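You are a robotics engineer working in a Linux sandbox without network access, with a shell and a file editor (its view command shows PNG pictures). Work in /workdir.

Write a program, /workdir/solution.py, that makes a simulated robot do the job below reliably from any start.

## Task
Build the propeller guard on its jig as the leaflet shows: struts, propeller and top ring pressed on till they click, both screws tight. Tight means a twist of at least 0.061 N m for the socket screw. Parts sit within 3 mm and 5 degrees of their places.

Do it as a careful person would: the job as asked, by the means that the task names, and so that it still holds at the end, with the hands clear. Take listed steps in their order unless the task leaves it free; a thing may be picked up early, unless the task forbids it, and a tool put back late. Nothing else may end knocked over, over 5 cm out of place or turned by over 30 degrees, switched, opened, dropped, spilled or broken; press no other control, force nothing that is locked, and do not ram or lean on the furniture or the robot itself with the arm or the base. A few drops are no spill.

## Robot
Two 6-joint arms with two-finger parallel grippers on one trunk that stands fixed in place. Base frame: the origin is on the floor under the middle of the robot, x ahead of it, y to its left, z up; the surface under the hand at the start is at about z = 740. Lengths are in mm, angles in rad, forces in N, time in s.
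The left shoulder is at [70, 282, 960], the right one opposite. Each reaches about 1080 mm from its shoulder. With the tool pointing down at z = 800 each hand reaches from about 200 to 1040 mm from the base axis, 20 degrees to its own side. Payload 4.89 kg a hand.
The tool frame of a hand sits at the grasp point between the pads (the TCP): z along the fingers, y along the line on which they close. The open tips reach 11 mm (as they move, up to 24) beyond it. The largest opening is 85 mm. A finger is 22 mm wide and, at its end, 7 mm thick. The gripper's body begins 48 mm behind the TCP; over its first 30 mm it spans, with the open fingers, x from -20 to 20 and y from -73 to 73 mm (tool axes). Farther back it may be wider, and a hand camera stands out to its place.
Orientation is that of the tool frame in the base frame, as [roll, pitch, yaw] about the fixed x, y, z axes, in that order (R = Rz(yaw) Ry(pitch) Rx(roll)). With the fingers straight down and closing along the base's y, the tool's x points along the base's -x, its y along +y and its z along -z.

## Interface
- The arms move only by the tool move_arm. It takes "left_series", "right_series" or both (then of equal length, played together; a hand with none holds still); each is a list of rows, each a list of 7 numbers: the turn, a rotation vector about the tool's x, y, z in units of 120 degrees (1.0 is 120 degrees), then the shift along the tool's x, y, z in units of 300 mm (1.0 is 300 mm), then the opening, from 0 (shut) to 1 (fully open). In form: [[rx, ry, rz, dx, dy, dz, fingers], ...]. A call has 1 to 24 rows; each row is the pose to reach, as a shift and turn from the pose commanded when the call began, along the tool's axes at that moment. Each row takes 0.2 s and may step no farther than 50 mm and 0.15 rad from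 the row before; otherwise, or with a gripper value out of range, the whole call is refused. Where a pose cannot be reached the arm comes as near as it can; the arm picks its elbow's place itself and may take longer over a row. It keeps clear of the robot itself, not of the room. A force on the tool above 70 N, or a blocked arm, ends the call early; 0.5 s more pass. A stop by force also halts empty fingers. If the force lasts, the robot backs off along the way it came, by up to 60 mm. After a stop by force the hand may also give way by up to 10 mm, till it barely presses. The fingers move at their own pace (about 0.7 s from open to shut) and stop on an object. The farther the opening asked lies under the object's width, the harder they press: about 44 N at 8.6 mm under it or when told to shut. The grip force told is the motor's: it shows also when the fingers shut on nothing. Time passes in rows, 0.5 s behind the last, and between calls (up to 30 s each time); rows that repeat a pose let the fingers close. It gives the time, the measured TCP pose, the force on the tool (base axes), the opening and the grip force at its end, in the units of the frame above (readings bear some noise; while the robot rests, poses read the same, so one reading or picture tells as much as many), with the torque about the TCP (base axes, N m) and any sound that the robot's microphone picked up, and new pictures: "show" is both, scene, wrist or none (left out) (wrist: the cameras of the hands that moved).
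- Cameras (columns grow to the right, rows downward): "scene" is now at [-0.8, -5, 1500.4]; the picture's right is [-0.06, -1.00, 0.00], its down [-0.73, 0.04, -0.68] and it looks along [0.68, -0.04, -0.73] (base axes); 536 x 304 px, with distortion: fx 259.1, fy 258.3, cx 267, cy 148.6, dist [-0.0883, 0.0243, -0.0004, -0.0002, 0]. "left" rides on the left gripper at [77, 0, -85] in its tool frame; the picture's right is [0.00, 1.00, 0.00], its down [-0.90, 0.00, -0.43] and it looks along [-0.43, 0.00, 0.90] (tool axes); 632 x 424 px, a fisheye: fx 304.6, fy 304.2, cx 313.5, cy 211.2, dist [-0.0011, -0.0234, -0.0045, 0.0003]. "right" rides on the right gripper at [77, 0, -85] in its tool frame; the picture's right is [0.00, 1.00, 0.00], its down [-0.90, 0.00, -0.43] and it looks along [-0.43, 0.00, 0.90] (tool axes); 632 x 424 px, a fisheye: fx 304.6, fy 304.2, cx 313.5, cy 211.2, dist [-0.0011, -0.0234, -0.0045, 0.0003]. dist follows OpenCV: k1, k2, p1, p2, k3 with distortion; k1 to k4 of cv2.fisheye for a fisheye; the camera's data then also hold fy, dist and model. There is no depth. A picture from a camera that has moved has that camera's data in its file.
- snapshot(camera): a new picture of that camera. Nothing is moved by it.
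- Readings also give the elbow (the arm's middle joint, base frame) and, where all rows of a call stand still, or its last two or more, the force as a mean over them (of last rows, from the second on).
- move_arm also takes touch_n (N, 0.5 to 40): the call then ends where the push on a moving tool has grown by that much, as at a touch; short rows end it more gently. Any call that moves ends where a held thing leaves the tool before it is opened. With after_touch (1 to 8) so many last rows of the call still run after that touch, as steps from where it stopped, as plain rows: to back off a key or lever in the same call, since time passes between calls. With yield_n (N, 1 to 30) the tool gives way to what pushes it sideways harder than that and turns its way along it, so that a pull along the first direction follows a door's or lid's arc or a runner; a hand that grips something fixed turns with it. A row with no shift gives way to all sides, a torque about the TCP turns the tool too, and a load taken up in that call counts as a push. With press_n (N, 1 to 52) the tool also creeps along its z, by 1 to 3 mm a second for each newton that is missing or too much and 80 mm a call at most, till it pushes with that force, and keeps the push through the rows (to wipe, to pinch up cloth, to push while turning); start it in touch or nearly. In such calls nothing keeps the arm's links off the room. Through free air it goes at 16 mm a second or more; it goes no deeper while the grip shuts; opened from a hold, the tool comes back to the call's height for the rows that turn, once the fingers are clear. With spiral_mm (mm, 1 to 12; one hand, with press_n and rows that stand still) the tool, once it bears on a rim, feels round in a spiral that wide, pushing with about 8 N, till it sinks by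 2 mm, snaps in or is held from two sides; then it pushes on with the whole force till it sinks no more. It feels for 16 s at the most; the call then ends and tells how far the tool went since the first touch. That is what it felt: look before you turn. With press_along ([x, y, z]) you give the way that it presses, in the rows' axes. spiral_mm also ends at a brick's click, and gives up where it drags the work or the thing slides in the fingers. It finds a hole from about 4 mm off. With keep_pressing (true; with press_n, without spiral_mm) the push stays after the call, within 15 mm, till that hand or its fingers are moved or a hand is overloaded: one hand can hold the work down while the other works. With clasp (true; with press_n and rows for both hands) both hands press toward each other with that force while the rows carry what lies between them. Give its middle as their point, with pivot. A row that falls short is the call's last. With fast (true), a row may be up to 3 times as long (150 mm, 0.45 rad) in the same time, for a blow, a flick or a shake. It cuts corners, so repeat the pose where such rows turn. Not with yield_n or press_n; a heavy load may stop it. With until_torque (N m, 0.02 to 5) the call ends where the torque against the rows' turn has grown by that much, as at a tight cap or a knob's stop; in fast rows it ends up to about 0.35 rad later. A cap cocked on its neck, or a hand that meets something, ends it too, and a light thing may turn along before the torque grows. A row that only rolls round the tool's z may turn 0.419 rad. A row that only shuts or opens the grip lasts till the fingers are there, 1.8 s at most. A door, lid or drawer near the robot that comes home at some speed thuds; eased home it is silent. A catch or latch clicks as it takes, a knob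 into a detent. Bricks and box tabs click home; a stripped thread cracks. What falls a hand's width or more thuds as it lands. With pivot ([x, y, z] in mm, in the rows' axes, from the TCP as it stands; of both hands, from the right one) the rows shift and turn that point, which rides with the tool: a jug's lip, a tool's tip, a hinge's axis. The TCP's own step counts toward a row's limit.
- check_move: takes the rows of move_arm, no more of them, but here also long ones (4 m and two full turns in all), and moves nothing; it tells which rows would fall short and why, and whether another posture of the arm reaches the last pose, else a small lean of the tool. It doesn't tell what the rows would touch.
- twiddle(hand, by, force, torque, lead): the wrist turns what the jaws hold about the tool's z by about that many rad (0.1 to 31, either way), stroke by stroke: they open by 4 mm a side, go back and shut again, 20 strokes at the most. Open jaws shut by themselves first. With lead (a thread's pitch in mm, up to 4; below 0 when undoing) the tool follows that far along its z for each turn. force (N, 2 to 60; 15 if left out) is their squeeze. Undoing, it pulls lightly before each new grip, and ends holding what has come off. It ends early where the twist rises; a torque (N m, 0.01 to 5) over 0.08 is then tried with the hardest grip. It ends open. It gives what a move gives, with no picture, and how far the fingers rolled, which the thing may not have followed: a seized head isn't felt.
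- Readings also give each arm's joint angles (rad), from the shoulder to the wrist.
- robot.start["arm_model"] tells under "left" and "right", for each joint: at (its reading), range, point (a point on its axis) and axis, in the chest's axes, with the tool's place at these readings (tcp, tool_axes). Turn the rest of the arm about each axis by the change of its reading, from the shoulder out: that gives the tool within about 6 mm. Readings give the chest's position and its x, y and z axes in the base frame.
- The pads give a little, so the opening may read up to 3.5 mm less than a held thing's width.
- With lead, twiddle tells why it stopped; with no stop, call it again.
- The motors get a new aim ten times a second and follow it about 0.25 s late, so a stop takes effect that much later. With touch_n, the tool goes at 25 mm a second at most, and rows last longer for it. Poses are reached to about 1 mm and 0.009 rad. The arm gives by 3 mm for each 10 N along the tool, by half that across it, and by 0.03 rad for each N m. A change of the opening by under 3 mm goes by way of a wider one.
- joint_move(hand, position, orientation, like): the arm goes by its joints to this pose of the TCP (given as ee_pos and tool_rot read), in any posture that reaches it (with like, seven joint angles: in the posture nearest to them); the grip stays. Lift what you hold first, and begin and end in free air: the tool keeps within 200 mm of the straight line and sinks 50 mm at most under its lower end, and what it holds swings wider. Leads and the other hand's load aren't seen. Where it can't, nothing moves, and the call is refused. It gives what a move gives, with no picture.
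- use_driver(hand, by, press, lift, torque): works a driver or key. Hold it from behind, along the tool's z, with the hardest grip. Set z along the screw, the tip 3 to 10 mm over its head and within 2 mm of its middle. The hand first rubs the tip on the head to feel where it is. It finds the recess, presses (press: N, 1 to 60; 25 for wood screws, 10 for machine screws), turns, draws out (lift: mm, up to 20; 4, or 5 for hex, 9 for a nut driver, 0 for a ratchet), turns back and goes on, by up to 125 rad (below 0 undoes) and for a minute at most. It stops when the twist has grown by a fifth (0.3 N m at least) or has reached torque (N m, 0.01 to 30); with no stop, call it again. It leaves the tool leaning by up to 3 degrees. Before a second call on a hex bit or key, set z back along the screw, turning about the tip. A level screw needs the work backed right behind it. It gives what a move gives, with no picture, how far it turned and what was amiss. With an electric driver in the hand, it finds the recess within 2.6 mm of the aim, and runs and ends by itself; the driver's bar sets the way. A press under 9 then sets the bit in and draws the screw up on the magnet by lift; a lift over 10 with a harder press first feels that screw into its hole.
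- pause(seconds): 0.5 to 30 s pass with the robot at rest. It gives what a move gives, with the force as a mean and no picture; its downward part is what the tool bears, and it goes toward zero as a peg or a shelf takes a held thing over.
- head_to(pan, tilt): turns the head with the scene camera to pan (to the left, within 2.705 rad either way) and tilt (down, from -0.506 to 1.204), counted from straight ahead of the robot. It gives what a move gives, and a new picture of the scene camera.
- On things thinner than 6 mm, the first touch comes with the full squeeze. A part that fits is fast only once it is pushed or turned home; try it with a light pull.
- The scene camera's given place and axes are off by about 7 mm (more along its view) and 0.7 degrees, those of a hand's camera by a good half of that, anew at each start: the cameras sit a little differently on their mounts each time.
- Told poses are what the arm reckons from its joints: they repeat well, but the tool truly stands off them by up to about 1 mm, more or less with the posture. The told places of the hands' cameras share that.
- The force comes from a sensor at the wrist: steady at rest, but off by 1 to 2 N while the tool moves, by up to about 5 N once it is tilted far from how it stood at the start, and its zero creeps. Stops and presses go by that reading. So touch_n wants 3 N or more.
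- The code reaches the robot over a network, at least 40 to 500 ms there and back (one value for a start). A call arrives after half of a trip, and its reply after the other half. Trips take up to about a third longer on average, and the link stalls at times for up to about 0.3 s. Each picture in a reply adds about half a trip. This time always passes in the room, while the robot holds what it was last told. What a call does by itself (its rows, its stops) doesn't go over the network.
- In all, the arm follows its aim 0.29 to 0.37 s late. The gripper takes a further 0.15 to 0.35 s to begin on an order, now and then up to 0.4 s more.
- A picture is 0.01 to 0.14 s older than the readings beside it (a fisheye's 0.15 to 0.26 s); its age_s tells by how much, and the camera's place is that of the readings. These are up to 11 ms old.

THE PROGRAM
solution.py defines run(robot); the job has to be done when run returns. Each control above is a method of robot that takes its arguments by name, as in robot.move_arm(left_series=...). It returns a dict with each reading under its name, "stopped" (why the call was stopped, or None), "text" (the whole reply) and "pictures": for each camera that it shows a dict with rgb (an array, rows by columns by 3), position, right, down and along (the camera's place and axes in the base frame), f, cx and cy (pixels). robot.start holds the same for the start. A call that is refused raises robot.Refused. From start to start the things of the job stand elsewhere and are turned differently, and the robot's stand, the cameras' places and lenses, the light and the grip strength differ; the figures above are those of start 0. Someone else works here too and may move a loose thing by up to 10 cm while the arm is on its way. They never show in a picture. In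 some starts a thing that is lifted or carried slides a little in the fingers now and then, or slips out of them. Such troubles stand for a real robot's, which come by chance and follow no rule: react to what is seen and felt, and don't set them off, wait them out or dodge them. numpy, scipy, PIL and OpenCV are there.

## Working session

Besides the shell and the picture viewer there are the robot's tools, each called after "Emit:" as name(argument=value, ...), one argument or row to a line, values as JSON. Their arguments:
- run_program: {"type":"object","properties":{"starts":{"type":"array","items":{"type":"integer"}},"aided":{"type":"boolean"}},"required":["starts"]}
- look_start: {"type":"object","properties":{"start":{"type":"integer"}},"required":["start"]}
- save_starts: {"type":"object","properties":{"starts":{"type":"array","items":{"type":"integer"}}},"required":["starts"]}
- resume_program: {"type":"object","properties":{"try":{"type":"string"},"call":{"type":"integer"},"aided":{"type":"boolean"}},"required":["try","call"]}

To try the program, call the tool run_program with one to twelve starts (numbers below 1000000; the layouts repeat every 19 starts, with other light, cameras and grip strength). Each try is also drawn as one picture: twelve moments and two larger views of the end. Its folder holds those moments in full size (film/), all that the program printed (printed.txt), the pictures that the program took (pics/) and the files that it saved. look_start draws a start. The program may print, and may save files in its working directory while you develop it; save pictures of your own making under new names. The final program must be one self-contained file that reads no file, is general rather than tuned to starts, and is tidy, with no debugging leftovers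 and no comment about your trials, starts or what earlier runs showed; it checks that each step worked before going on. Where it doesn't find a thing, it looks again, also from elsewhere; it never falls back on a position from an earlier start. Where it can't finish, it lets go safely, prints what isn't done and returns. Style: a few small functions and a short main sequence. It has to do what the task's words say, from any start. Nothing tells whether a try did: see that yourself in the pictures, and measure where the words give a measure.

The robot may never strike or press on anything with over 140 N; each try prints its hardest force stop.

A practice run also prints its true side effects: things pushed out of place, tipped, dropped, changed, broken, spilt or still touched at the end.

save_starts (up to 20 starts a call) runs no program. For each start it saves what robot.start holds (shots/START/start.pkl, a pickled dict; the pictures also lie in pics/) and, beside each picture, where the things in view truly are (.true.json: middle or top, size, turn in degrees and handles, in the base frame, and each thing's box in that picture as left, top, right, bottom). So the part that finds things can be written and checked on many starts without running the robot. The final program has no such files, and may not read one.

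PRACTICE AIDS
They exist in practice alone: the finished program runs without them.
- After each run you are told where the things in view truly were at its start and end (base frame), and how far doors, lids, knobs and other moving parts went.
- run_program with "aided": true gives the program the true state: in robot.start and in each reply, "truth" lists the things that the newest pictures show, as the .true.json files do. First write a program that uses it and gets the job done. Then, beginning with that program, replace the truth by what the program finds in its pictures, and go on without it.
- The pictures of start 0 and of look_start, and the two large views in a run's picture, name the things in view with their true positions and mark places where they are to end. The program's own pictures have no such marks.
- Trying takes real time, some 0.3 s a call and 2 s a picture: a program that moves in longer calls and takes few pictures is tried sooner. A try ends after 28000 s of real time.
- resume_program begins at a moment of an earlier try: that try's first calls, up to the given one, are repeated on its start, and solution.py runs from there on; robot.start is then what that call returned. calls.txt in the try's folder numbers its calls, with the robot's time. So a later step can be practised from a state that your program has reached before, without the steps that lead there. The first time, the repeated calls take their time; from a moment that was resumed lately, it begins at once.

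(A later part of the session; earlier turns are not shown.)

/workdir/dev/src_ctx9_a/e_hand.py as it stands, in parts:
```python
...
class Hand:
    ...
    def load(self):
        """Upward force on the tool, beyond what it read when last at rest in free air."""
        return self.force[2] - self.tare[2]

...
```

```bash
cd /workdir; cat src/e_hand.py src/f_bench.py
```

```text
# ---------------------------------------------------------------- arms

class Hand:
    """One arm with its gripper and camera. `aim` is the pose last commanded, `pose` the one measured."""

    def __init__(self, robot, name):
        self.robot, self.name, self.side = robot, name, 1 if name == "left" else -1
        self.shoulder = np.array([60.0, 420.0 * self.side, 960.0])
        self.opening, self.sounds, self.parked, self.hold = 85.0, "", False, None
        self.read(robot.start)
        self.aim, self.tare = self.pose, self.force
        self.mount = inv(self.pose) @ camera_pose(robot.start["pictures"][name])

    def read(self, reply):
        self.reply = reply
        self.pose = shift(*reply[self.name + "_ee_pos"])
        self.pose[:3, :3] = Rotation.from_euler("xyz", reply[self.name + "_tool_rot"]).as_matrix()
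        self.force = np.array(reply[self.name + "_wrist_force"])
        self.torque = reply[self.name + "_wrist_torque"][2]
        self.width = reply[self.name + "_gripper_width"]
        self.sounds += "".join(line for line in reply.get("text", "").splitlines() if line.startswith("heard"))

    def posture(self, pose):
        """Heading of the arm, stretch from shoulder to wrist, and twist of the last joint at this pose."""
        wrist = apply(pose, (0, 0, -242)) - self.shoulder
        heading = np.arctan2(wrist[1], wrist[0]) + self.side * np.arcsin(134 / max(norm(wrist[:2]), 135))
        across = np.array([-np.sin(heading), np.cos(heading), 0])
        link = np.cross(across, pose[:3, 2])
        link /= norm(link)
        joint = wrist + 100 * link
        return heading, norm(joint - across * (joint @ across)), np.arctan2(-link @ pose[:3, 1], link @ pose[:3, 0])

    def reaches(self, pose):
        _, stretch, twist = self.posture(pose)
        return 280 < stretch < 806 and abs(twist) < 2.85

    def within_reach(self, pose):
        """The pose, drawn toward the shoulder as far as needed."""
        back = (self.shoulder - pose[:3, 3]) * (1, 1, 0)
        while self.posture(pose)[1] > 795:
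            pose = shift(*back * 5 / norm(back)) @ pose
        return pose

    def upright(self, place, twist=0.0):
        """The pose at this place with the fingers straight down and the last joint at this twist."""
        place = self.within_reach(shift(*place) @ DOWN)
        return place @ spin(twist - self.posture(place)[2])

    def poking(self, point):
        """The pose with the shut fingertips on this point, leaning no more than the reach calls for."""
        across = np.cross(point - self.shoulder, (0, 0, 1))
        facing = shift(*-self.upright(point)[:3, 3]) @ self.upright(point) @ shift(z=-fingertip(0))
        poses = [frame(point, across * lean / norm(across)) @ facing for lean in np.arange(0, 0.6, 0.05)]
        return next((pose for pose in poses if self.reaches(raised(pose, LOW))), poses[-1])

    def coordinates(self, pose):
        """Place, lean and yaw of a pose; the yaw is counted within the range of the last joint."""
        axis = np.cross((0, 0, -1), pose[:3, 2])
        lean = axis * np.arccos(np.clip(-pose[2, 2], -1, 1)) / max(norm(axis), 1e-9)
        heading, _, twist = self.posture(pose)
        yaw = turn_of(frame(turn=-lean) @ pose @ DOWN)[2]
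        return np.r_[pose[:3, 3], lean[:2], yaw + 2 * np.pi * round((heading - twist - yaw) / (2 * np.pi))]

    def path(self, goal, step):
        start, end = self.coordinates(self.aim), self.coordinates(goal)
        way = end - start
        count = int(max(norm(way[:3]) / step, (norm(way[3:5]) + abs(way[5])) / 0.14)) + 1
        return [frame(c[:3], (c[3], c[4], 0)) @ spin(c[5]) @ DOWN for c in np.linspace(start, end, count + 1)[1:]]

    def play(self, poses, show=None, **options):
        """Runs through the poses. True if the touch, push or twist asked for ended the move."""
        self.parked = False
        while poses:
            batch, poses = poses[:22], poses[22:]
            steps = [inv(self.aim) @ pose for pose in batch]
            rows = [[*turn_of(s) * 1.5 / np.pi, *s[:3, 3] / 300, min(self.opening / 85, 1.0)] for s in steps]
            if show and not poses:
                options["show"] = show
            self.read(self.robot.move_arm(**{self.name + "_series": rows}, **options))
            self.aim, stopped = batch[-1], self.reply["stopped"]
            if stopped: note("stopped:", stopped[:150]) if "as was asked" not in stopped else None  #dbg
            if stopped:
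                self.aim = self.pose
                if options.keys() - {"show"} and "left the tool" not in stopped:
                    return True
                raise Trouble(stopped)
            if "press_n" not in options and norm((self.pose - self.aim)[:3, 3]) > 20:
                note("OFF", self.pose[:3, 3], self.aim[:3, 3], self.reply["text"][:300])  #dbg
                self.aim = self.pose
                raise Trouble("the arm falls short")
        return False

    def go(self, goal, step=45.0, hold=0, **options):
        return self.play(self.path(goal, step) + [goal] * hold, **options)

    def travel(self, goal, height=LOW):
        """Straight up, across at this height or more, and on to a point at LOW or more over the goal."""
        if self.aim[2, 3] < LOW - 1:
            self.go(raised(self.aim, LOW), step=25)
        for pose in (raised(self.aim, height), raised(goal, height)):
            if pose[2, 3] > LOW + 1 and not np.allclose(pose, self.aim, atol=1):
                self.go(self.within_reach(pose))
        self.go(raised(goal, LOW))

    def descend(self, goal):
        if self.go(goal, step=5, touch_n=7):
            raise Trouble("something is in the way")

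    def press(self, force, way=(0, 0, 0), **options):
        """Pushes straight down with this force, and meanwhile slides this way."""
        places = np.linspace((0, 0, 0), way, 22 if any(way) else 8)
        self.play([shift(*place) @ self.aim for place in places], press_n=force, press_along=list(-self.aim[2, :3]), **options)
        self.aim = shift(z=-GIVE * self.load()) @ self.pose

    def load(self):
        """Upward force on the tool, beyond what it read when last at rest in free air."""
        return self.force[2] - self.tare[2]

    def unload(self):
        if self.load() > 2:
            self.go(shift(z=GIVE * (self.load() - 1)) @ self.aim)

    def grips(self, grasp):
        return self.opening == 0 and -4.5 < self.width - grasp.width < 2.5 + 0.1 * grasp.width

    def fingers(self, opening):
        self.opening = opening
        self.play([self.aim] * 5)

    def settle(self, goal, **options):
        """Moves through free air, comes to rest and trims the dead reckoning by the measured pose."""
        self.go(goal, hold=6, **options)
        self.tare, error = self.force, inv(self.aim) @ self.pose
        gain = 1.0 if norm(error[:3, 3]) > 1.5 or norm(turn_of(error)) > 0.015 else 0.3
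        self.aim = self.aim @ frame(gain * error[:3, 3], gain * turn_of(error))

    def look(self, goal=None):
        """A picture from this pose in free air, or from where the tool stands."""
        if goal is None:
            self.play([self.aim] * 3, show="wrist")
        else:
            self.settle(goal, show="wrist")
        log_view(self)  #dbg
        return View(self.reply["pictures"][self.name], self)

    def park(self):
        if not self.parked:
            self.travel(self.upright((470, 570 * self.side, 1050)), HIGH)
            self.parked = True


# ---------------------------------------------------------------- the bench and what lies on it

@dataclass(eq=False)
class Item:
    part: Part
    pose: np.ndarray
    lost: bool = False
    tries: int = 0

    def middle(self):
        return apply(self.pose, self.part.middle)

    def pieces(self):
        return self.part.at(self.pose)

    def rests(self, ways, slack=0.1):
        """Whether it stands or lies on the table in one of these ways."""
        return any(abs(tilt_of(self.pose) - tilt_of(way)) + abs((self.pose - way)[2, 3] - TABLE) / 50 < slack for way in ways)


def find_jig(robot):
    """Rough pose of the lower ring, from the head camera."""
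    for pan in (0.0, 0.3, -0.3):
        view = View(robot.head_to(pan=pan, tilt=0.82)["pictures"]["scene"])
        score, poses = next(Area([view], (400, -450), (1000, 450), 4).search(LOWER_RING))
        if score > 0.4:
            return poses[0]
    raise Trouble("the jig is nowhere to be seen")


def calibrate(hand, rough):
    """Looks at the lower ring from all sides, to find both the ring and the true mount of the hand's camera."""
    hand.travel(hand.upright((*rough[:2, 3], HIGH), -2.7))
    views = [hand.look(hand.within_reach(hand.upright((*rough[:2, 3], TABLE + height), twist) @ shift(y=aside)))
             for twist, height, aside in ((-2.6, 190, 0), (-1.3, 200, 45), (0, 160, -45), (1.3, 170, 45), (2.6, 200, -45))]
    ring = next(Area(views, rough[:2, 3] - 200, rough[:2, 3] + 200, 4).search(LOWER_RING))[1][0]

    def poses(x):
        return ring @ shift(*x[:2]) @ spin(x[2]), [view.tool @ hand.mount @ frame(x[3:6], x[6:]) for view in views]

    x, shares = fit_edges(LOWER_RING, views, poses, np.repeat((10, 0.1, 8, 0.01), (2, 1, 3, 3)), (14, 10, 7, 5, 3, 2))
    note("calibrate", hand.name, poses(x)[0][:3, 3], x[2] * 1000, np.array(shares))  #dbg
    if np.median(shares) < 0.7:
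        raise Trouble("the lower ring does not show clearly")
    ring, cameras = poses(x)
    for view, camera in zip(views, cameras):
        view.pose = camera
    hand.mount = hand.mount @ frame(x[3:6], x[6:])
    return ring, views


def variants(part, pose, views):
    """The poses that a hint may stand for, each with the doubt in its lean and a bonus for being likely."""
    if Item(part, pose).rests(part.rests, 1e-6):
        return [(pose, part.wobble, 0)]
    pose = swing_key(pose, views) if part is KEY else pose
    poses = [pose, pose @ frame(2 * part.middle, (np.pi, 0, 0))][:1 + (part in (STRUT, SCREW))]
    levels = [level for level in (0, 8) if abs(part.span(pose)[0] - level) < 12]
    nudged = [shift(*nudge) @ pose for nudge in 3 * np.r_[np.eye(3), -np.eye(3)] if part in (TUBE, CLAMP, PROPELLER)]
    return ([(pose, 0.15, 0) for pose in poses + nudged]
            + [(part.laid(pose, level), 0.01, 0.1) for pose in poses for level in levels])


def sunk(part, pose, jig):
    """Whether the part would stick in the table or in the jig's wood."""
    corners = apply(inv(jig) @ pose, part.corners)
    floor = np.where(norm(corners[:, :2], axis=1) < 110, -4, TABLE - jig[2, 3] - 1.2 - 0.01 * part.radius)
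    return (corners[:, 2] < floor).any()


def likeness(part, pose, colour, share):
    """How sure a find is, by its colours and by the share of its outline that fits."""
    if part is PROPELLER or part is CLAMP and tilt_of(pose) > 2:  # too many other things are as pale
        return share ** 3
    return max(colour, share * (part is TUBE)) ** 2 * share


def identify(area, part, count, hints, built):
    """The likeliest of the hinted places of such parts in the area, each with how sure it is."""
    found, least = [], 0.12 if part is PROPELLER else 0.25
    for score, pose in ((score, pose) for score, poses in hints if score > least for pose in poses):
        middle, fits = apply(pose, [part.middle]), []
        roof = [piece for item in built for piece in item.pieces() if piece[:, 2].min() > middle[0, 2] + 10]
        views = sorted((view for view in area.views if view.index(view.project(middle))[2][0]),
                       key=lambda view: norm(view.pose[:3, 3] - middle))[:4]
        for (start, wobble, bonus), reaches in product(variants(part, pose, views) if views else (),
                                                       [FINE, WIDE][:1 + (score > 0.6)]):
            pose, share = refine(part, start, views, (3, 3, 30 * wobble, wobble, wobble, 0.1), reaches, others=roof)
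            fits += [(share + bonus, share, pose)] * (not sunk(part, pose, built[0].pose))
        if fits:
            _, share, pose = max(fits, key=lambda fit: fit[0])
            pose = rolled_level(pose) if part.turns > 20 and tilt_of(pose) > 0.5 else pose
            pose = cradle_outward(pose, area.views) if part is MIDDLE_RING else pose
            found.append((likeness(part, pose, score, share), Item(part, pose)))
            log_fit("identify", found[-1][1], views, score, share)  #dbg
    found.sort(key=lambda pair: -pair[0])
    return [(sureness, item) for k, (sureness, item) in enumerate(found)
            if all(norm(item.middle() - better.middle()) > 20 for _, better in found[:k])][:count]


def shows(item, views):
    """Whether the views show the item in its place. A screw's head also has to hide the dark hole in the clamp."""
    if item.part is SCREW:
        pose, share = refine(SCREW_HEAD, item.pose, views, (1, 1, 0.3, 0.01, 0.01, 0.01))
        hole, plate = (apply(item.pose, circle(radius, 13, 12)) for radius in (1.2, 6.3))
        share += 0.3 * min(max(view.brightness(hole) / view.brightness(plate) for view in views), 1) - 0.22
    else:
        fits = [refine(item.part, item.pose, views, (2, 2, 2, 0.03, 0.03, 0.05), reaches) for reaches in (FINE, WIDE)]
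        pose, share = fits[int(fits[1][1] > fits[0][1] + 0.1)]
    log_fit("shows", Item(item.part, pose), views, share, (pose - item.pose)[:3, 3], turn_of(inv(item.pose) @ pose) * 1000)  #dbg
    return share > 0.3 and norm(apply(pose, item.part.middle) - item.middle()) < (6 if item.part is KEY else 2.8)


def disc(radius):
    return cv2.getStructuringElement(cv2.MORPH_ELLIPSE, (2 * round(radius / CELL) + 1,) * 2)


class Bench:
    """Knows the jig, the parts on it (`built`), the parts about it (`loose`) and how high all else stands."""

    def __init__(self, robot):
        self.robot, self.hands = robot, [Hand(robot, "left"), Hand(robot, "right")]
        self.loose, self.built, self.last_grasp = [], [], None

    def use(self, hand):
        for other in self.hands:
            if other is not hand:
                other.park()

    def handiest(self, item):
        """The hand that is best placed to look at the item."""
        hand = min(self.hands, key=lambda hand: norm(hand.shoulder - item.middle()) + 150 * hand.parked)
        self.use(hand)
        return hand

    def in_guard(self, item):
        return norm((item.middle() - self.jig[:3, 3])[:2]) < 145

    def last_is_loose(self):
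        """Whether the part that was built in last can simply be lifted off again."""
        return 7 < len(self.built) < 12

    def get_bearings(self):
        self.use(None)
        self.jig, views = find_jig(self.robot), []
        for hand in self.hands:
            self.use(hand)
            self.jig, seen = calibrate(hand, self.jig)
            views += seen + self.sweep(hand, 0)
        self.loose, self.built = [], [Item(LOWER_RING, self.jig)]
        area = self.area(views)
        self.map_heights(area)
        self.take_stock(area)
        key = next((item for item in self.loose if item.part is KEY), None)
        if key is None:
            raise Trouble("the key is nowhere to be seen")
        self.holder = shift(*key.pose[:2, 3], TABLE + 5) @ spin(turn_of(key.pose)[2])

    def sweep(self, hand, aside):
        """Pictures of the hand's own half of the table."""
        self.use(hand)
        spots = np.array([(30, 130), (-150, 110), (-260, 220), (-260, 370), (-130, 460), (30, 430), (0, 280), (150, 220)]) + aside
        poses = [hand.within_reach(shift(*self.jig[:2, 3] + spot * (1, hand.side), HIGH) @ DOWN) for spot in spots]
        hand.travel(poses[0])
        return [hand.look(pose) for pose in poses]

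    def area(self, views):
        return Area(views, self.jig[:2, 3] - (290, 620), self.jig[:2, 3] + (340, 620), CELL)

    def known(self, without):
        """The colour and the shape of the jig's wood and of each item."""
        items = [item for item in self.loose + self.built if item is not without and not item.lost]
        wood_screws = [apply(self.jig, rod(3, -1, 1, x, y)) for x, y, _ in apply(spin(-np.pi / 4), circle(60, 0, 3))]
        return [(WARM, [apply(self.jig, rod(117, -8, 0))]), (METAL, wood_screws),
                *((item.part.marks[0][0], item.pieces()) for item in items)]

    def search_table(self, part, aside):
        """Looks over the whole table for the parts of this kind that are not built in yet."""
        self.loose = [item for item in self.loose if item.part is not part]
        area = self.area([view.without(self.known(None)) for hand in self.hands for view in self.sweep(hand, aside)])
        missing = KIT[part] - sum(item.part is part for item in self.built)
        hints = [*area.search(part, 2 * missing + 3, part.rests),
                 *area.search(part, 2 * missing + 3, part.fallen, self.within(area, self.skyline(None)) > 2)]
        self.loose += [item for sureness, item in identify(area, part, missing + 1, hints, self.built) if sureness > 0.05]
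        self.loose.append(Item(part, self.jig, lost=True))

    def map_heights(self, area):
        """Heights of all that stands on the table. Wide things, like the leaflet, are taken to lean back."""
        self.grid, self.heights = area.grid, np.full(area.grid.shape[:2], 300, np.float32)
        self.carve(area.views)
        self.table = np.zeros(self.heights.shape, np.uint8)
        cv2.fillConvexPoly(self.table, cv2.convexHull(cv2.findNonZero(np.uint8(self.heights == 0))), 1)
        self.table = cv2.erode(self.table, disc(30))
        self.heights *= self.table
        solid, ahead = self.heights > 0, self.grid[..., 0]
        depth = ahead - np.maximum.accumulate(np.where(solid, 0, ahead), 0)
        wide = cv2.dilate(cv2.erode(np.uint8(solid), disc(20)), disc(40)) > 0
        self.heights[wide] = np.minimum(self.heights, 5 + 2 * depth)[wide]
        self.heights[norm(self.grid - self.jig[:2, 3], axis=2) < 120] = self.jig[2, 3] - TABLE

    def take_stock(self, area):
        """Finds the loose parts and takes them out of the map of heights."""
        for part, count in KIT.items():
            crowded = cv2.dilate(self.relief(self.loose), disc(8)) > 0
            found = identify(area, part, count + 2, area.search(part, 2 * count + 3), self.built)
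            self.loose += [item for sureness, item in found
                           if sureness > 0.08 and not (count > 1 and crowded[tuple(self.cells(item.middle()[None])[0])])][:count]
        for item in self.loose:
            self.clear_under(item)

    def clear_under(self, item):
        low, high = item.part.span(item.pose)
        under = cv2.dilate(self.relief([item]), disc(3 + 0.12 * high)) > 0
        under &= norm(self.grid - self.jig[:2, 3], axis=2) > 120
        self.heights[under] = np.minimum(self.heights[under], low if low > 3 else 0)

    def carve(self, views):
        """Lowers each cell's height to the level at which some view sees the bare table through it."""
        spots, heights = self.grid.reshape(-1, 2), self.heights.reshape(-1)
        for view, level in product(views, np.r_[0:30:2, 30:120:10, 120:300:30]):
            cells = np.flatnonzero(heights > level)
            row, column, seen = view.index(view.project(np.c_[spots[cells], np.full(len(cells), TABLE + level)]))
            heights[cells[seen & (view.colours[row, column, GREEN] > 0.9)]] = level

    def cells(self, points):
        return np.clip(np.rint((points[:, :2] - self.grid[0, 0]) / CELL), 0, np.array(self.heights.shape) - 1).astype(np.int32)

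    def relief(self, items):
        """Heights of these items over the table, cell by cell."""
        heights = np.zeros_like(self.heights)
        for piece in sorted((piece for item in items for piece in item.pieces()), key=lambda piece: piece[:, 2].max()):
            cv2.fillConvexPoly(heights, cv2.convexHull(self.cells(piece)[:, ::-1].copy()), piece[:, 2].max() - TABLE)
        return heights

    def skyline(self, without):
        return np.maximum(self.heights, self.relief([item for item in self.loose + self.built if item is not without and not item.lost]))

    def way_out(self, item):
        """The level move that draws the item from under the parts that are built in over it."""
        roof, away = self.relief(self.built[7:]), (item.middle() - self.jig[:3, 3]) * (1, 1, 0)
        for distance in range(0, 90, 15):
            way = away * distance / max(norm(away), 1)
            heights = self.relief([Item(item.part, shift(*way) @ item.pose)])
            if not ((heights > 0) & (roof > heights + 20)).any():
                return way
        return np.zeros(3)

    def inspect(self, hand, item):
        """Takes a close look at the item. If it does not show, or if it fell, looks from more sides and round about."""
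        self.use(hand)
        part, spot, views, hand.opening = item.part, item.middle()[:2], [], 85.0
        plain = not item.lost and item.rests(part.rests + part.fallen, 0.3 if part is PROPELLER else 0.1)
        height = LOW + 0.4 * part.radius * (not plain)
        for twists, reach in (((-0.9, 0.9), 20), ((2.4, -2.4), 130)):
            poses = [hand.upright((*spot, height + reach / 5), twist) for twist in twists]
            hand.travel(poses[0], height)
            views += [hand.look(pose) for pose in poses]
            found = (plain or reach > 20) and self.spot(item, views, reach)
            if found:
                item.pose, item.lost = found.pose, False
                self.loose = [other for other in self.loose if other is item or other.part is not part or KIT[part] > 1]
                self.carve(views)
                if item.rests(part.rests):
                    self.clear_under(item)
                return True
        self.loose = [other for other in self.loose if other is not item]
        note("inspect failed", item.part.name, item.middle())  #dbg
        return False

    def spot(self, item, views, reach):
        """What these views show of the item within this reach of where it is believed to be."""
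        log_bench(self, item, views, reach)  #dbg
        part, spot, known = item.part, item.middle()[:2], self.known(item)
        others = [other for other in self.loose + self.built if other is not item and other.part is part and not other.lost]
        area = Area([view.without(known) for view in views], spot - reach - part.radius, spot + reach + part.radius, CELL)
        fallen = reach == 20 and item.rests(part.fallen)
        hints = list(area.search(part, 3, part.fallen if fallen else part.rests))
        hints += area.search(part, 2, part.fallen) if part is SCREW and not fallen else []
        least = 0.22 if reach == 20 else 0.45 if part is SCREW else 0.3
        if reach > 20:
            fixtures = self.within(area, cv2.dilate(self.heights * (norm(self.grid - self.jig[:2, 3], axis=2) > 120), disc(2)))
            for looks in [part, OVERTURNED_CLAMP][:1 + (part is CLAMP)]:
                hints += area.rummage(looks, 4, fixtures, self.within(area, self.skyline(item)))
            hints += area.search(part, 4, part.fallen, fixtures > 2) if part is PROPELLER else []
        for sureness, found in identify(area, part, 3, hints, self.built):
            note("   spot", part.name, found.middle(), np.degrees(tilt_of(found.pose)), sureness, len(views))  #dbg
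            if (sureness > least and norm(found.middle()[:2] - spot) < 1.2 * reach
                    and all(norm(other.middle() - found.middle()) > 12 for other in others)):
                return found

    def within(self, area, heights):
        return heights[tuple(self.cells(area.grid.reshape(-1, 2)).T)].reshape(area.grid.shape[:2])

    def correction(self, view, clutter=()):
        """The move that takes the jig from where it is believed to be to where this view shows it."""
        anchor = self.built[0 if len(self.built) < 8 else 7]
        others = [piece for item in self.built if item is not anchor for piece in item.pieces()] + list(clutter)
        pose, share = refine(anchor.part, anchor.pose, [view], (0.5, 0.5, 0.1, 0.001, 0.001, 0.005), others=others)
        log_fit("anchor", Item(anchor.part, pose), [view], share, (pose - anchor.pose)[:3, 3], turn_of(pose @ inv(anchor.pose)) * 1000)  #dbg
        return pose @ inv(anchor.pose) if share > 0.4 else np.eye(4)

    def sits(self, hand, item):
        """Whether the item is seen to be where it was put; in doubt, it looks from two more sides."""
        hand.opening = 85.0
        for twists in (sorted((-0.9, 0.9), key=lambda twist: abs(twist - hand.posture(hand.aim)[2])), (0, 1.8)):
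            poses = [hand.upright((*item.middle()[:2], LOW), twist) for twist in twists]
            hand.travel(poses[0])
            if shows(item, [hand.look(pose) for pose in poses]):
                return True
        return False

    def check(self, hold):
        """Makes sure that the item which was just let go sits on its target."""
        if not self.sits(hold.hand, Item(hold.part, hold.target)):
            self.loose.append(Item(hold.part, hold.target, lost=True))
            raise Trouble(f"the {hold.part.name} does not sit right")
```

```bash
cd /workdir/runs/043_start100; ls | head -30; ls pics | head -40; sed -n 1,200p notes.txt | grep -n "^\[" | cut -c1-220 | sed -n 40,120p; cat /workdir/src/y_debug.py
```

```text
bench.pkl
calls.txt
film
film.png
fits.pkl
log.pkl
notes.txt
pics
printed.txt
solution.py
state_1.pkl
000_left.json
000_left.png
000_right.json
000_right.png
000_scene.json
000_scene.png
006_scene.json
006_scene.png
009_left.json
009_left.png
011_left.json
011_left.png
012_left.json
012_left.png
014_left.json
014_left.png
015_left.json
015_left.png
020_left.json
020_left.png
021_left.json
021_left.png
023_left.json
023_left.png
024_left.json
024_left.png
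026_left.json
026_left.png
027_left.json
027_left.png
029_left.json
029_left.png
030_left.json
030_left.png
038_right.json
038_right.png
039_right.json
039_right.png
041_right.json
041_right.png
72:[47] take strut [593.7 261.7 802.4] 0.74 [ 0.1  -0.68  0.02]
73:[47] grip strut 8.8 [ 0.1 -0.5  0.4] [ 0.16  0.11 -0.12]
74:[47] stopped: stopped in row 3 (right hand): the force on the tool passed its limit at 77 N (the readings are from after the stop); the commanded pose is now the me
75:[47] TROUBLE stopped in row 3 (right hand): the force on the tool passed its limit at 77 N (the readings are from after the stop); the commanded pose is now the measured one
76:[49]    spot strut [593.55 307.51 802.34] 0.26 0.58 2
77:[49] plan strut right 3.62 (0, 0, 70) -15 15.02 15.0
78:[50] take strut [593.3 308.2 802.3] 0.82 [-0.2   0.76 -0.06]
79:[50] grip strut 8.8 [-0.1  0.3  0.3] [-0.3  -0.05  0.33]
80:[50] OFF [ 811.6 -188.9  925.6] [ 811.2  -188.96  905.  ] time: 488.3
89:[50] TROUBLE the arm falls short
90:[50] OFF [ 811.2 -188.7  943.9] [ 811.6  -188.9   964.67] time: 489.4
99:[54]    spot strut [ 697.18 -324.85  746.18] 91.45 0.48 4
100:[54]    spot strut [ 717.16 -332.72  784.83] 130.03 0.28 4
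101:[54]    spot strut [ 704.81 -319.2   795.03] 0.52 0.16 4
102:[54] inspect failed strut [ 813.46 -187.43  919.24]
103:[56]    spot strut [ 892.56 -231.49  746.07] 91.62 0.5 2
104:[56] rake strut None
105:[60]    spot strut [632.24 233.25 747.27] 93.51 0.73 4
106:[60] plan strut right 4.21 (0, 0, 20) -90 3.51 aside
107:[61] take strut [632.3 234.2 747.3] 0.63 [0.08 0.97 0.02]
108:[61] grip strut 12.5 [ 0.2  0.3 -0.2] [-1.16  0.13  2.94]
109:[63]    spot strut [ 756.91 -424.77  745.95] 91.72 0.29 2
110:[63] plan strut right 9.82 (0, 0, 30) -45 46.72 45.0
111:[64] take strut [ 757.7 -425.6  745.9] 0.6 [ 0.45 -1.2  -0.07]
112:[64] grip strut 12.5 [-0.7 -1.7  1.2] [-0.32  0.08  0.26]
113:[64] stopped: stopped in row 5 (right hand): the force on the tool passed its limit at 77 N (the readings are from after the stop); the commanded pose is now the me
114:[64] TROUBLE stopped in row 5 (right hand): the force on the tool passed its limit at 77 N (the readings are from after the stop); the commanded pose is now the measured one
115:[68]    spot strut [801.17 -49.96 754.14] 91.53 0.84 4
116:[72]    spot strut [800.54 -50.09 754.03] 91.4 0.71 4
117:[72] plan strut right 2.64 (0, 0, 20) 90 1.4 aside
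118:[73] take strut [800.8 -50.5 754. ] 0.72 [ 0.02 -0.58 -0.15]
119:[73] grip strut 12.8 [0.3 1.  0.1] [0.18 0.4  0.03]
120:[75]    spot strut [ 753.37 -427.66  745.96] 91.53 0.43 2
121:[75] plan strut right 9.89 (0, 0, 55) -45 46.53 45.0
122:[76] take strut [ 753.3 -428.8  745.9] 0.64 [-0.79 -1.14 -0.12]
123:[76] grip strut 8.8 [-0.8 -0.9  2. ] [ 0.11 -0.11 -0.18]
124:[77] held strut [ 812.2 -187.9  828.5] 0.4 0.4 0.41 [-0.03  0.34 -0.11] [-0.16 -0.07  3.88]
125:[77] anchor lower ring [ 763.2 -100.3  754.4] 0.01 [ 0.14 -0.12  0.01] [-0.12 -0.06  0.75]
126:[77] touch strut False -3.22 [ 1.4  2.9 -0.6] 
127:[77] stopped: stopped in row 8 (right hand): it sank and bears again, or is held from two sides; the commanded pose is now the measured one
128:[77] pressed -43.41 [1.2 3.6 1. ]  stopped in row 8 (right hand): it sank and bears again, or is held from two sides; the commanded pose is now the measured one
129:[77] pressed -43.39 [5.7 2.7 6.6]  None
130:[78] held strut [ 811.9 -187.1  825.3] 0.31 0.31 0.37 [0.03 0.3  0.1 ] [-0.08  0.05  2.12]
131:[78] anchor lower ring [ 763.5 -100.4  754.4] 0.01 [ 0.44 -0.28  0.04] [-0.18 -0.33 -0.02]
132:[78] touch strut False -3.19 [ 1.4  3.2 -0.3] 
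133:[78] pressed -43.35 [4.8 5.1 5.8]  None
134:[78] pressed -43.51 [ 1.6 -1.7  7.1]  None
135:[79] held strut [ 812.7 -186.3  826.1] 0.32 0.32 0.41 [-0.02  0.02 -0.07] [ 0.08 -0.05 -2.09]
136:[79] anchor lower ring [ 763.1 -100.2  754.4] 0.0 [ 0.06 -0.05  0.  ] [-0.04 -0.05 -0.  ]
137:[79] touch strut False -2.49 [ 1.7  2.8 -0.7] 
138:[79] pressed -43.0 [4.4 0.  5.7]  None
139:[79] pressed -43.27 [4.1 1.8 7.9]  None
140:[80] held strut [ 812.2 -187.6  815.7] 0.31 0.2 0.36 [7.04 0.23 7.18] [ 0.02  0.14 -0.52]
141:[80] anchor lower ring [ 763.1 -100.2  754.3] 0.02 [ 0.01 -0.08 -0.  ] [-0.06 -0.02 -0.08]
142:[80] touch strut False -9.45 [ 1.5  3.2 -0.7] 
143:[80] pressed -53.3 [6.  5.  7.7]  None
144:[80] pressed -53.19 [5.5 3.4 7.7]  None
145:[81] held strut [ 811.8 -187.5  835.9] 0.35 0.35 0.45 [-0.08  0.38 -0.22] [-0.23 -0.2   5.58]
146:[81] anchor lower ring [ 763.  -100.2  754.3] 0.02 [-0.06 -0.06 -0.  ] [-0.03  0.03 -0.02]
147:[81] touch strut False -2.85 [ 1.6  3.4 -0.3] 
148:[81] pressed -43.07 [5.  6.1 6.5]  None
149:[81] pressed -43.01 [5.  3.9 8.4]  None
150:[82] held strut [ 812.2 -188.6  825.9] 0.31 0.31 0.4 [-0.05  0.56 -0.15] [-0.38 -0.11  9.48]
151:[82] anchor lower ring [ 762.9 -100.1  754.3] 0.01 [-0.18  0.02 -0.01] [0.02 0.12 0.02]
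152:[82] touch strut False -2.48 [ 1.3  3.2 -0.4] 
153:[82] pressed -43.18 [ 4.3 -1.7  9. ]  None
154:[82] pressed -43.08 [5.5 3.2 8.8]  None
155:[82] TROUBLE the strut does not go in
156:[86]    spot strut [ 703.73 -476.11  746.14] 91.65 0.35 4
157:[86] plan strut right 11.11 (0, 0, 70) -45 46.65 45.0
158:[87] take strut [ 703.6 -476.2  746. ] 0.62 [-0.16 -0.07 -0.15]
159:[87] grip strut 8.8 [-0.3  0.9  1.4] [-0.14  0.03 -0.13]
160:[88] held strut [ 813.6 -187.8  826.7] 0.61 0.61 0.69 [-0.01  0.05  0.33] [ 0.15 -0.16 -3.6 ]
161:[88] anchor lower ring [ 763.  -100.1  754.3] 0.0 [-0.05  0.08 -0.01] [ 0.05  0.03 -0.01]
162:[88] touch strut False -2.47 [1.  2.5 2.2] 
163:[88] pressed -5.34 [1.5 2.6 7.5]  None
164:[89] held strut [ 813.1 -188.2  826.7] 0.48 0.48 0.65 [-0.08  0.09 -0.2 ] [-0.45 -0.24 11.4 ]
165:[89] anchor lower ring [ 763.  -100.1  754.3] 0.0 [ 0.    0.03 -0.  ] [ 0.02  0.   -0.03]
166:[89] touch strut False -3.46 [ 1.4  2.9 -0.6] 
167:[89] pressed -7.72 [2.6 2.3 6. ]  None
168:[90] held strut [ 813.5 -187.7  826.5] 0.44 0.44 0.55 [-0.1   0.33 -0.17] [-0.31 -0.3   8.  ]


import pickle, time  #dbg
np.set_printoptions(precision=2, suppress=True, linewidth=200)  #dbg
LOG, TAG = [], [""]  #dbg
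def note(*a):  #dbg
    with open("notes.txt", "a") as f: print("[%d]" % len(LOG), *[np.round(x, 2) if isinstance(x, (float, np.floating)) else x for x in a], file=f)  #dbg
def log_view(hand):  #dbg
    d = dict(hand.reply["pictures"][hand.name], pose=hand.pose, mount=hand.mount, side=hand.name, width=hand.width, tag=TAG[0], truth=hand.reply.get("truth"), time=hand.reply["time"], joints=hand.reply[hand.name + "_joint angles"])  #dbg
    LOG.append(1)  #dbg
    with open("log.pkl", "ab") as f: pickle.dump(d, f)  #dbg
def log_fit(what, item, views, *a):  #dbg
    if what != "identify": note(what, item.part.name, item.middle().round(1), *a)  #dbg
    with open("fits.pkl", "ab") as f: pickle.dump((what, item.part.name, item.pose, [getattr(v, "number", None) for v in views], a), f)  #dbg
def log_bench(b, item, views, reach):  #dbg
    pack = lambda i: (i.part.name, i.pose, i.lost, i is item)  #dbg
    d = dict(jig=b.jig, heights=b.heights.astype(np.float16), table=b.table, grid0=b.grid[0, 0], loose=[pack(i) for i in b.loose], built=[pack(i) for i in b.built], views=[v.number for v in views], reach=reach)  #dbg
    if reach > 20 or not item.rests(item.part.rests):  #dbg
        with open("bench.pkl", "ab") as f: pickle.dump(d, f)  #dbg
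```

View /workdir/runs/043_start100/film.png

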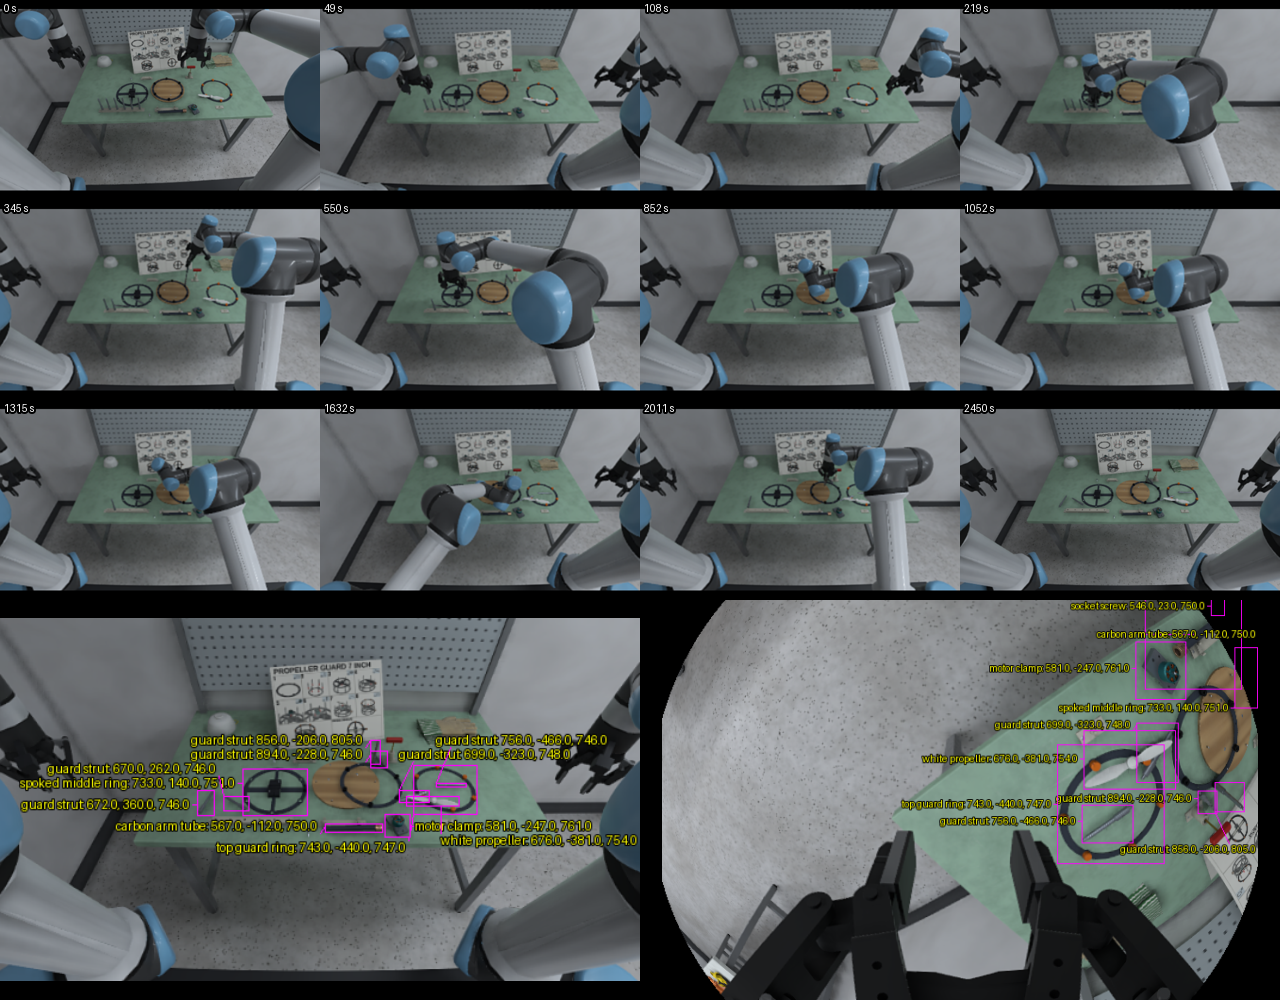

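```bash
cd /workdir/dev; cat > /tmp/x.py <<'E'
import pickle, numpy as np
np.set_printoptions(precision=3, suppress=True, linewidth=200)
f=open('/workdir/runs/043_start100/log.pkl','rb'); i=0
while True:
    try: d=pickle.load(f)
    except EOFError: break
    if 12<=i<52: print(i, d['side'], d['time'], d['pose'][:3,3], d['joints'])
    i+=1
E
python - < /tmp/x.py; grep -n "stopped\|TROUBLE" ../runs/043_start100/notes.txt | head -5 | cut -c1-300; sed -n 55,75p ../runs/043_start100/calls.txt; ls ../runs/043_start100/film; cat harness.py | head -60
```

```text
12 left 60.1 [861.2 139.3 999.6] [0.178, 0.962, 0.0, 0.511, 1.471, 1.571, 0.178]
13 right 74.5 [763.2 -99.2 930.2] [0.255, 0.73, 0.0, 1.112, 1.843, 1.574, -2.599]
14 right 78.6 [717.9 -98.9 939.7] [0.269, 0.623, 0.0, 1.269, 1.89, 1.569, -1.286]
15 right 82.7 [ 774.4 -143.1  900.1] [0.192, 0.738, 0.0, 1.176, 1.909, 1.566, -0.056]
16 right 86.7 [802.3 -76.7 909.8] [0.271, 0.866, 0.0, 0.922, 1.789, 1.578, 1.319]
17 right 90.8 [731.  -68.3 939.8] [0.305, 0.682, 0.0, 1.166, 1.854, 1.571, 2.649]
18 right 98.7 [ 793.  -230.6  999.6] [0.075, 0.651, 0.0, 1.063, 1.712, 1.569, 0.075]
19 right 101.8 [ 613.1 -210.7  999.9] [0.133, 0.253, 0.0, 1.655, 1.904, 1.569, 0.133]
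20 right 104.7 [ 503.  -320.5  999.8] [-0.079, -0.073, 0.0, 2.014, 1.937, 1.569, -0.079]
21 right 107.5 [ 503.4 -470.1 1000.1] [-0.417, -0.094, 0.0, 2.033, 1.937, 1.571, -0.417]
22 right 110.4 [ 632.5 -559.8 1000.3] [-0.469, 0.248, 0.0, 1.66, 1.908, 1.571, -0.469]
23 right 113.3 [ 793.4 -529.9 1000.7] [-0.33, 0.609, 0.0, 1.131, 1.74, 1.571, -0.33]
24 right 116.1 [ 763.2 -379.9 1000. ] [-0.134, 0.515, 0.0, 1.281, 1.796, 1.571, -0.134]
25 right 119.0 [ 908.  -320.9 1000.2] [-0.042, 0.984, 0.0, 0.466, 1.45, 1.571, -0.042]
26 right 155.3 [591.9  81.8 907.9] [0.572, 0.648, 0.0, 1.314, 1.962, 1.574, -0.897]
27 right 159.9 [592.7  82.6 908.7] [0.572, 0.649, 0.0, 1.307, 1.957, 1.573, 0.894]
28 right 167.0 [593.4  82.7 893.3] [0.572, 0.665, 0.0, 1.325, 1.99, 1.569, -0.468]
29 right 201.4 [592.9 126.9 909.8] [0.62, 0.721, 0.0, 1.182, 1.902, 1.564, -0.901]
30 right 206.1 [592.7 126.7 909.7] [0.623, 0.719, 0.0, 1.187, 1.911, 1.573, 0.895]
31 right 213.1 [593.5 127.  893.9] [0.62, 0.737, 0.0, 1.199, 1.937, 1.566, -0.449]
32 right 257.4 [592.5 173.  909.3] [0.67, 0.808, 0.0, 1.028, 1.838, 1.573, -0.902]
33 right 262.1 [592.5 173.  909.2] [0.67, 0.81, 0.0, 1.023, 1.829, 1.574, 0.902]
34 right 269.2 [592.9 172.6 893.1] [0.668, 0.82, 0.0, 1.049, 1.869, 1.569, -0.365]
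35 right 313.3 [594.  217.1 909.2] [0.71, 0.904, 0.0, 0.852, 1.759, 1.569, -0.897]
36 right 318.0 [593.1 217.2 909.3] [0.712, 0.904, 0.0, 0.852, 1.758, 1.571, 0.901]
37 right 325.9 [594.5 214.3 894.8] [0.642, 0.81, 0.0, 1.127, 2.087, 1.347, -0.932]
38 right 351.1 [ 815.  -187.1  930.9] [0.127, 0.773, 0.0, 1.033, 1.808, 1.567, -0.899]
39 right 355.7 [ 814.9 -186.8  930.9] [0.129, 0.771, 0.0, 1.035, 1.812, 1.571, 0.906]
40 right 361.9 [ 814.5 -187.5  953. ] [0.129, 0.759, 0.0, 1.0, 1.763, 1.573, 2.398]
41 right 371.6 [ 814.4 -187.1  953.2] [0.129, 0.763, 0.0, 0.993, 1.752, 1.573, -2.396]
42 right 386.4 [ 892.4 -231.5  909.1] [0.065, 0.983, 0.0, 0.705, 1.688, 1.569, -0.901]
43 right 391.0 [ 892.4 -231.6  909. ] [0.065, 0.983, 0.0, 0.703, 1.688, 1.573, 0.901]
44 right 400.2 [593.4 262.9 909.6] [0.752, 1.031, 0.0, 0.607, 1.641, 1.571, -0.901]
45 right 404.8 [593.3 262.9 909.7] [0.752, 1.026, 0.0, 0.618, 1.649, 1.569, 0.902]
46 right 411.5 [594.9 260.3 895.7] [0.677, 0.965, 0.0, 0.801, 1.805, 1.314, 1.702]
47 right 459.8 [578.2 287.4 909. ] [0.785, 1.082, 0.0, 0.51, 1.59, 1.573, -0.895]
48 right 464.4 [578.1 287.5 909.1] [0.785, 1.08, 0.0, 0.513, 1.592, 1.569, 0.897]
49 right 471.9 [593.1 304.9 895.8] [0.749, 0.976, 0.0, 0.829, 2.03, 1.431, -0.567]
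50 right 497.6 [ 813.8 -187.9  930.9] [0.127, 0.773, 0.0, 1.033, 1.803, 1.569, -0.892]
51 right 502.2 [ 813.9 -187.7  931.3] [0.127, 0.77, 0.0, 1.037, 1.81, 1.571, 0.901]
31:[29] TROUBLE the arm falls short
36:[32] stopped: stopped in row 3 (right hand): the force on the tool passed its limit at 78 N (the readings are from after the stop); the commanded pose is now the me
37:[32] TROUBLE stopped in row 3 (right hand): the force on the tool passed its limit at 78 N (the readings are from after the stop); the commanded pose is now the measured one
42:[35] stopped: stopped in row 3 (right hand): the force on the tool passed its limit at 77 N (the readings are from after the stop); the commanded pose is now the me
43:[35] TROUBLE stopped in row 3 (right hand): the force on the tool passed its limit at 77 N (the readings are from after the stop); the commanded pose is now the measured one
55 178.8 s move_arm
56 181.2 s move_arm
57 182.3 s move_arm
58 184.5 s move_arm
59 186.6 s move_arm
60 187.6 s move_arm
61 190.2 s move_arm
62 191.5 s move_arm
63 193.7 s move_arm
64 194.6 s move_arm
65 195.6 s move_arm
66 198.3 s move_arm
67 199.3 s move_arm
68 201.4 s move_arm
69 206.1 s move_arm
70 209.6 s move_arm
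71 211.0 s move_arm
72 213.1 s move_arm
73 216.8 s move_arm
74 218.9 s move_arm
75 221.3 s move_arm
00_0s.png
01_49s.png
02_108s.png
03_219s.png
04_345s.png
05_550s.png
06_852s.png
07_1052s.png
08_1315s.png
09_1632s.png
10_2011s.png
11_2450s.png
# practice harness: drops parts on purpose. DROP_SPEC: {"steps": [...], "phase": (lo, hi), "until": n}
import traceback
_carry, _persist, _rng, _done = Hold.carry, persist, np.random.default_rng(DROP_SPEC.get("seed", 1)), set()
def _drop_carry(self, target):
    k = "key" if self.part is KEY else len(self.bench.built)
    if not DROP_SPEC["steps"].get(k) or norm((target - self.bench.jig)[:2, 3]) > 110:
        return _carry(self, target)
    hand, tool = self.hand, target @ inv(self.inside)
    phase = DROP_SPEC["steps"][k].pop(0)
    hang = max(pose[2, 3] - apply(pose @ self.inside, self.part.corners)[:, 2].min() for pose in (tool, hand.aim))
    top = max(LOW, CLEAR + hang)
    if phase < 0:
        poses = hand.path(raised(hand.aim, top), 12); n = int(len(poses) * (1 + phase))
    else:
        hand.go(raised(hand.aim, top), step=25)
        poses = hand.path(hand.within_reach(raised(tool, top)), 45); n = int(len(poses) * phase)
    poses = (poses + [poses[-1]] * 8)[:n + 3]
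    if len(poses) > 20:
        hand.play(poses[:-12]); n -= len(poses) - 12; poses = poses[-12:]
    steps = [inv(hand.aim) @ pose for pose in poses]
    rows = [[*turn_of(s) * 1.5 / np.pi, *s[:3, 3] / 300, 0 if j < n else min((self.grasp.width + 8) / 85, 1)] for j, s in enumerate(steps)]
    hand.read(hand.robot.move_arm(**{hand.name + "_series": rows}))
    hand.aim, hand.opening = hand.pose, min(self.grasp.width + 8, 85)
    note("DROP", k, self.part.name, phase, hand.pose[:3, 3] - self.bench.jig[:3, 3])
    raise Trouble("dropped on purpose")
Hold.carry, TRIES = _drop_carry, 12
def run(robot):
    robot = Counting(robot)
    bench = load_state(robot, "/workdir/runs/" + DROP_SPEC["state"]) if "state" in DROP_SPEC else Bench(robot)
    CALLS[1] = CALLS[0] + DROP_SPEC.get("cap", 200)
    for n in DROP_SPEC["tasks"]:  # 0 bearings, 1 room, built+1 fit (2..12), 13/14 tighten, 15 key back, 16 prop, 17 top, 18 press, "k" = key carried only
        try:
            if n == "k":
                def key_out(bench):
                    while True:
                        hold = hold_key(bench)
                        if not hold.grasp.lean: break
                        return_key(bench)
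                    hold.carry(bench.jig @ SCREW_PLACES[0] @ shift(z=21))
                persist(bench, key_out)
            else:
                persist(bench, *TASKS[n][1:])
        except Exception as e:
            print("FAILED", n, repr(e), flush=True); note("FAILED", n, traceback.format_exc()[-600:] if not isinstance(e, Hopeless) else e)
            if isinstance(e, SystemError): return
            recover(bench)
            break
```

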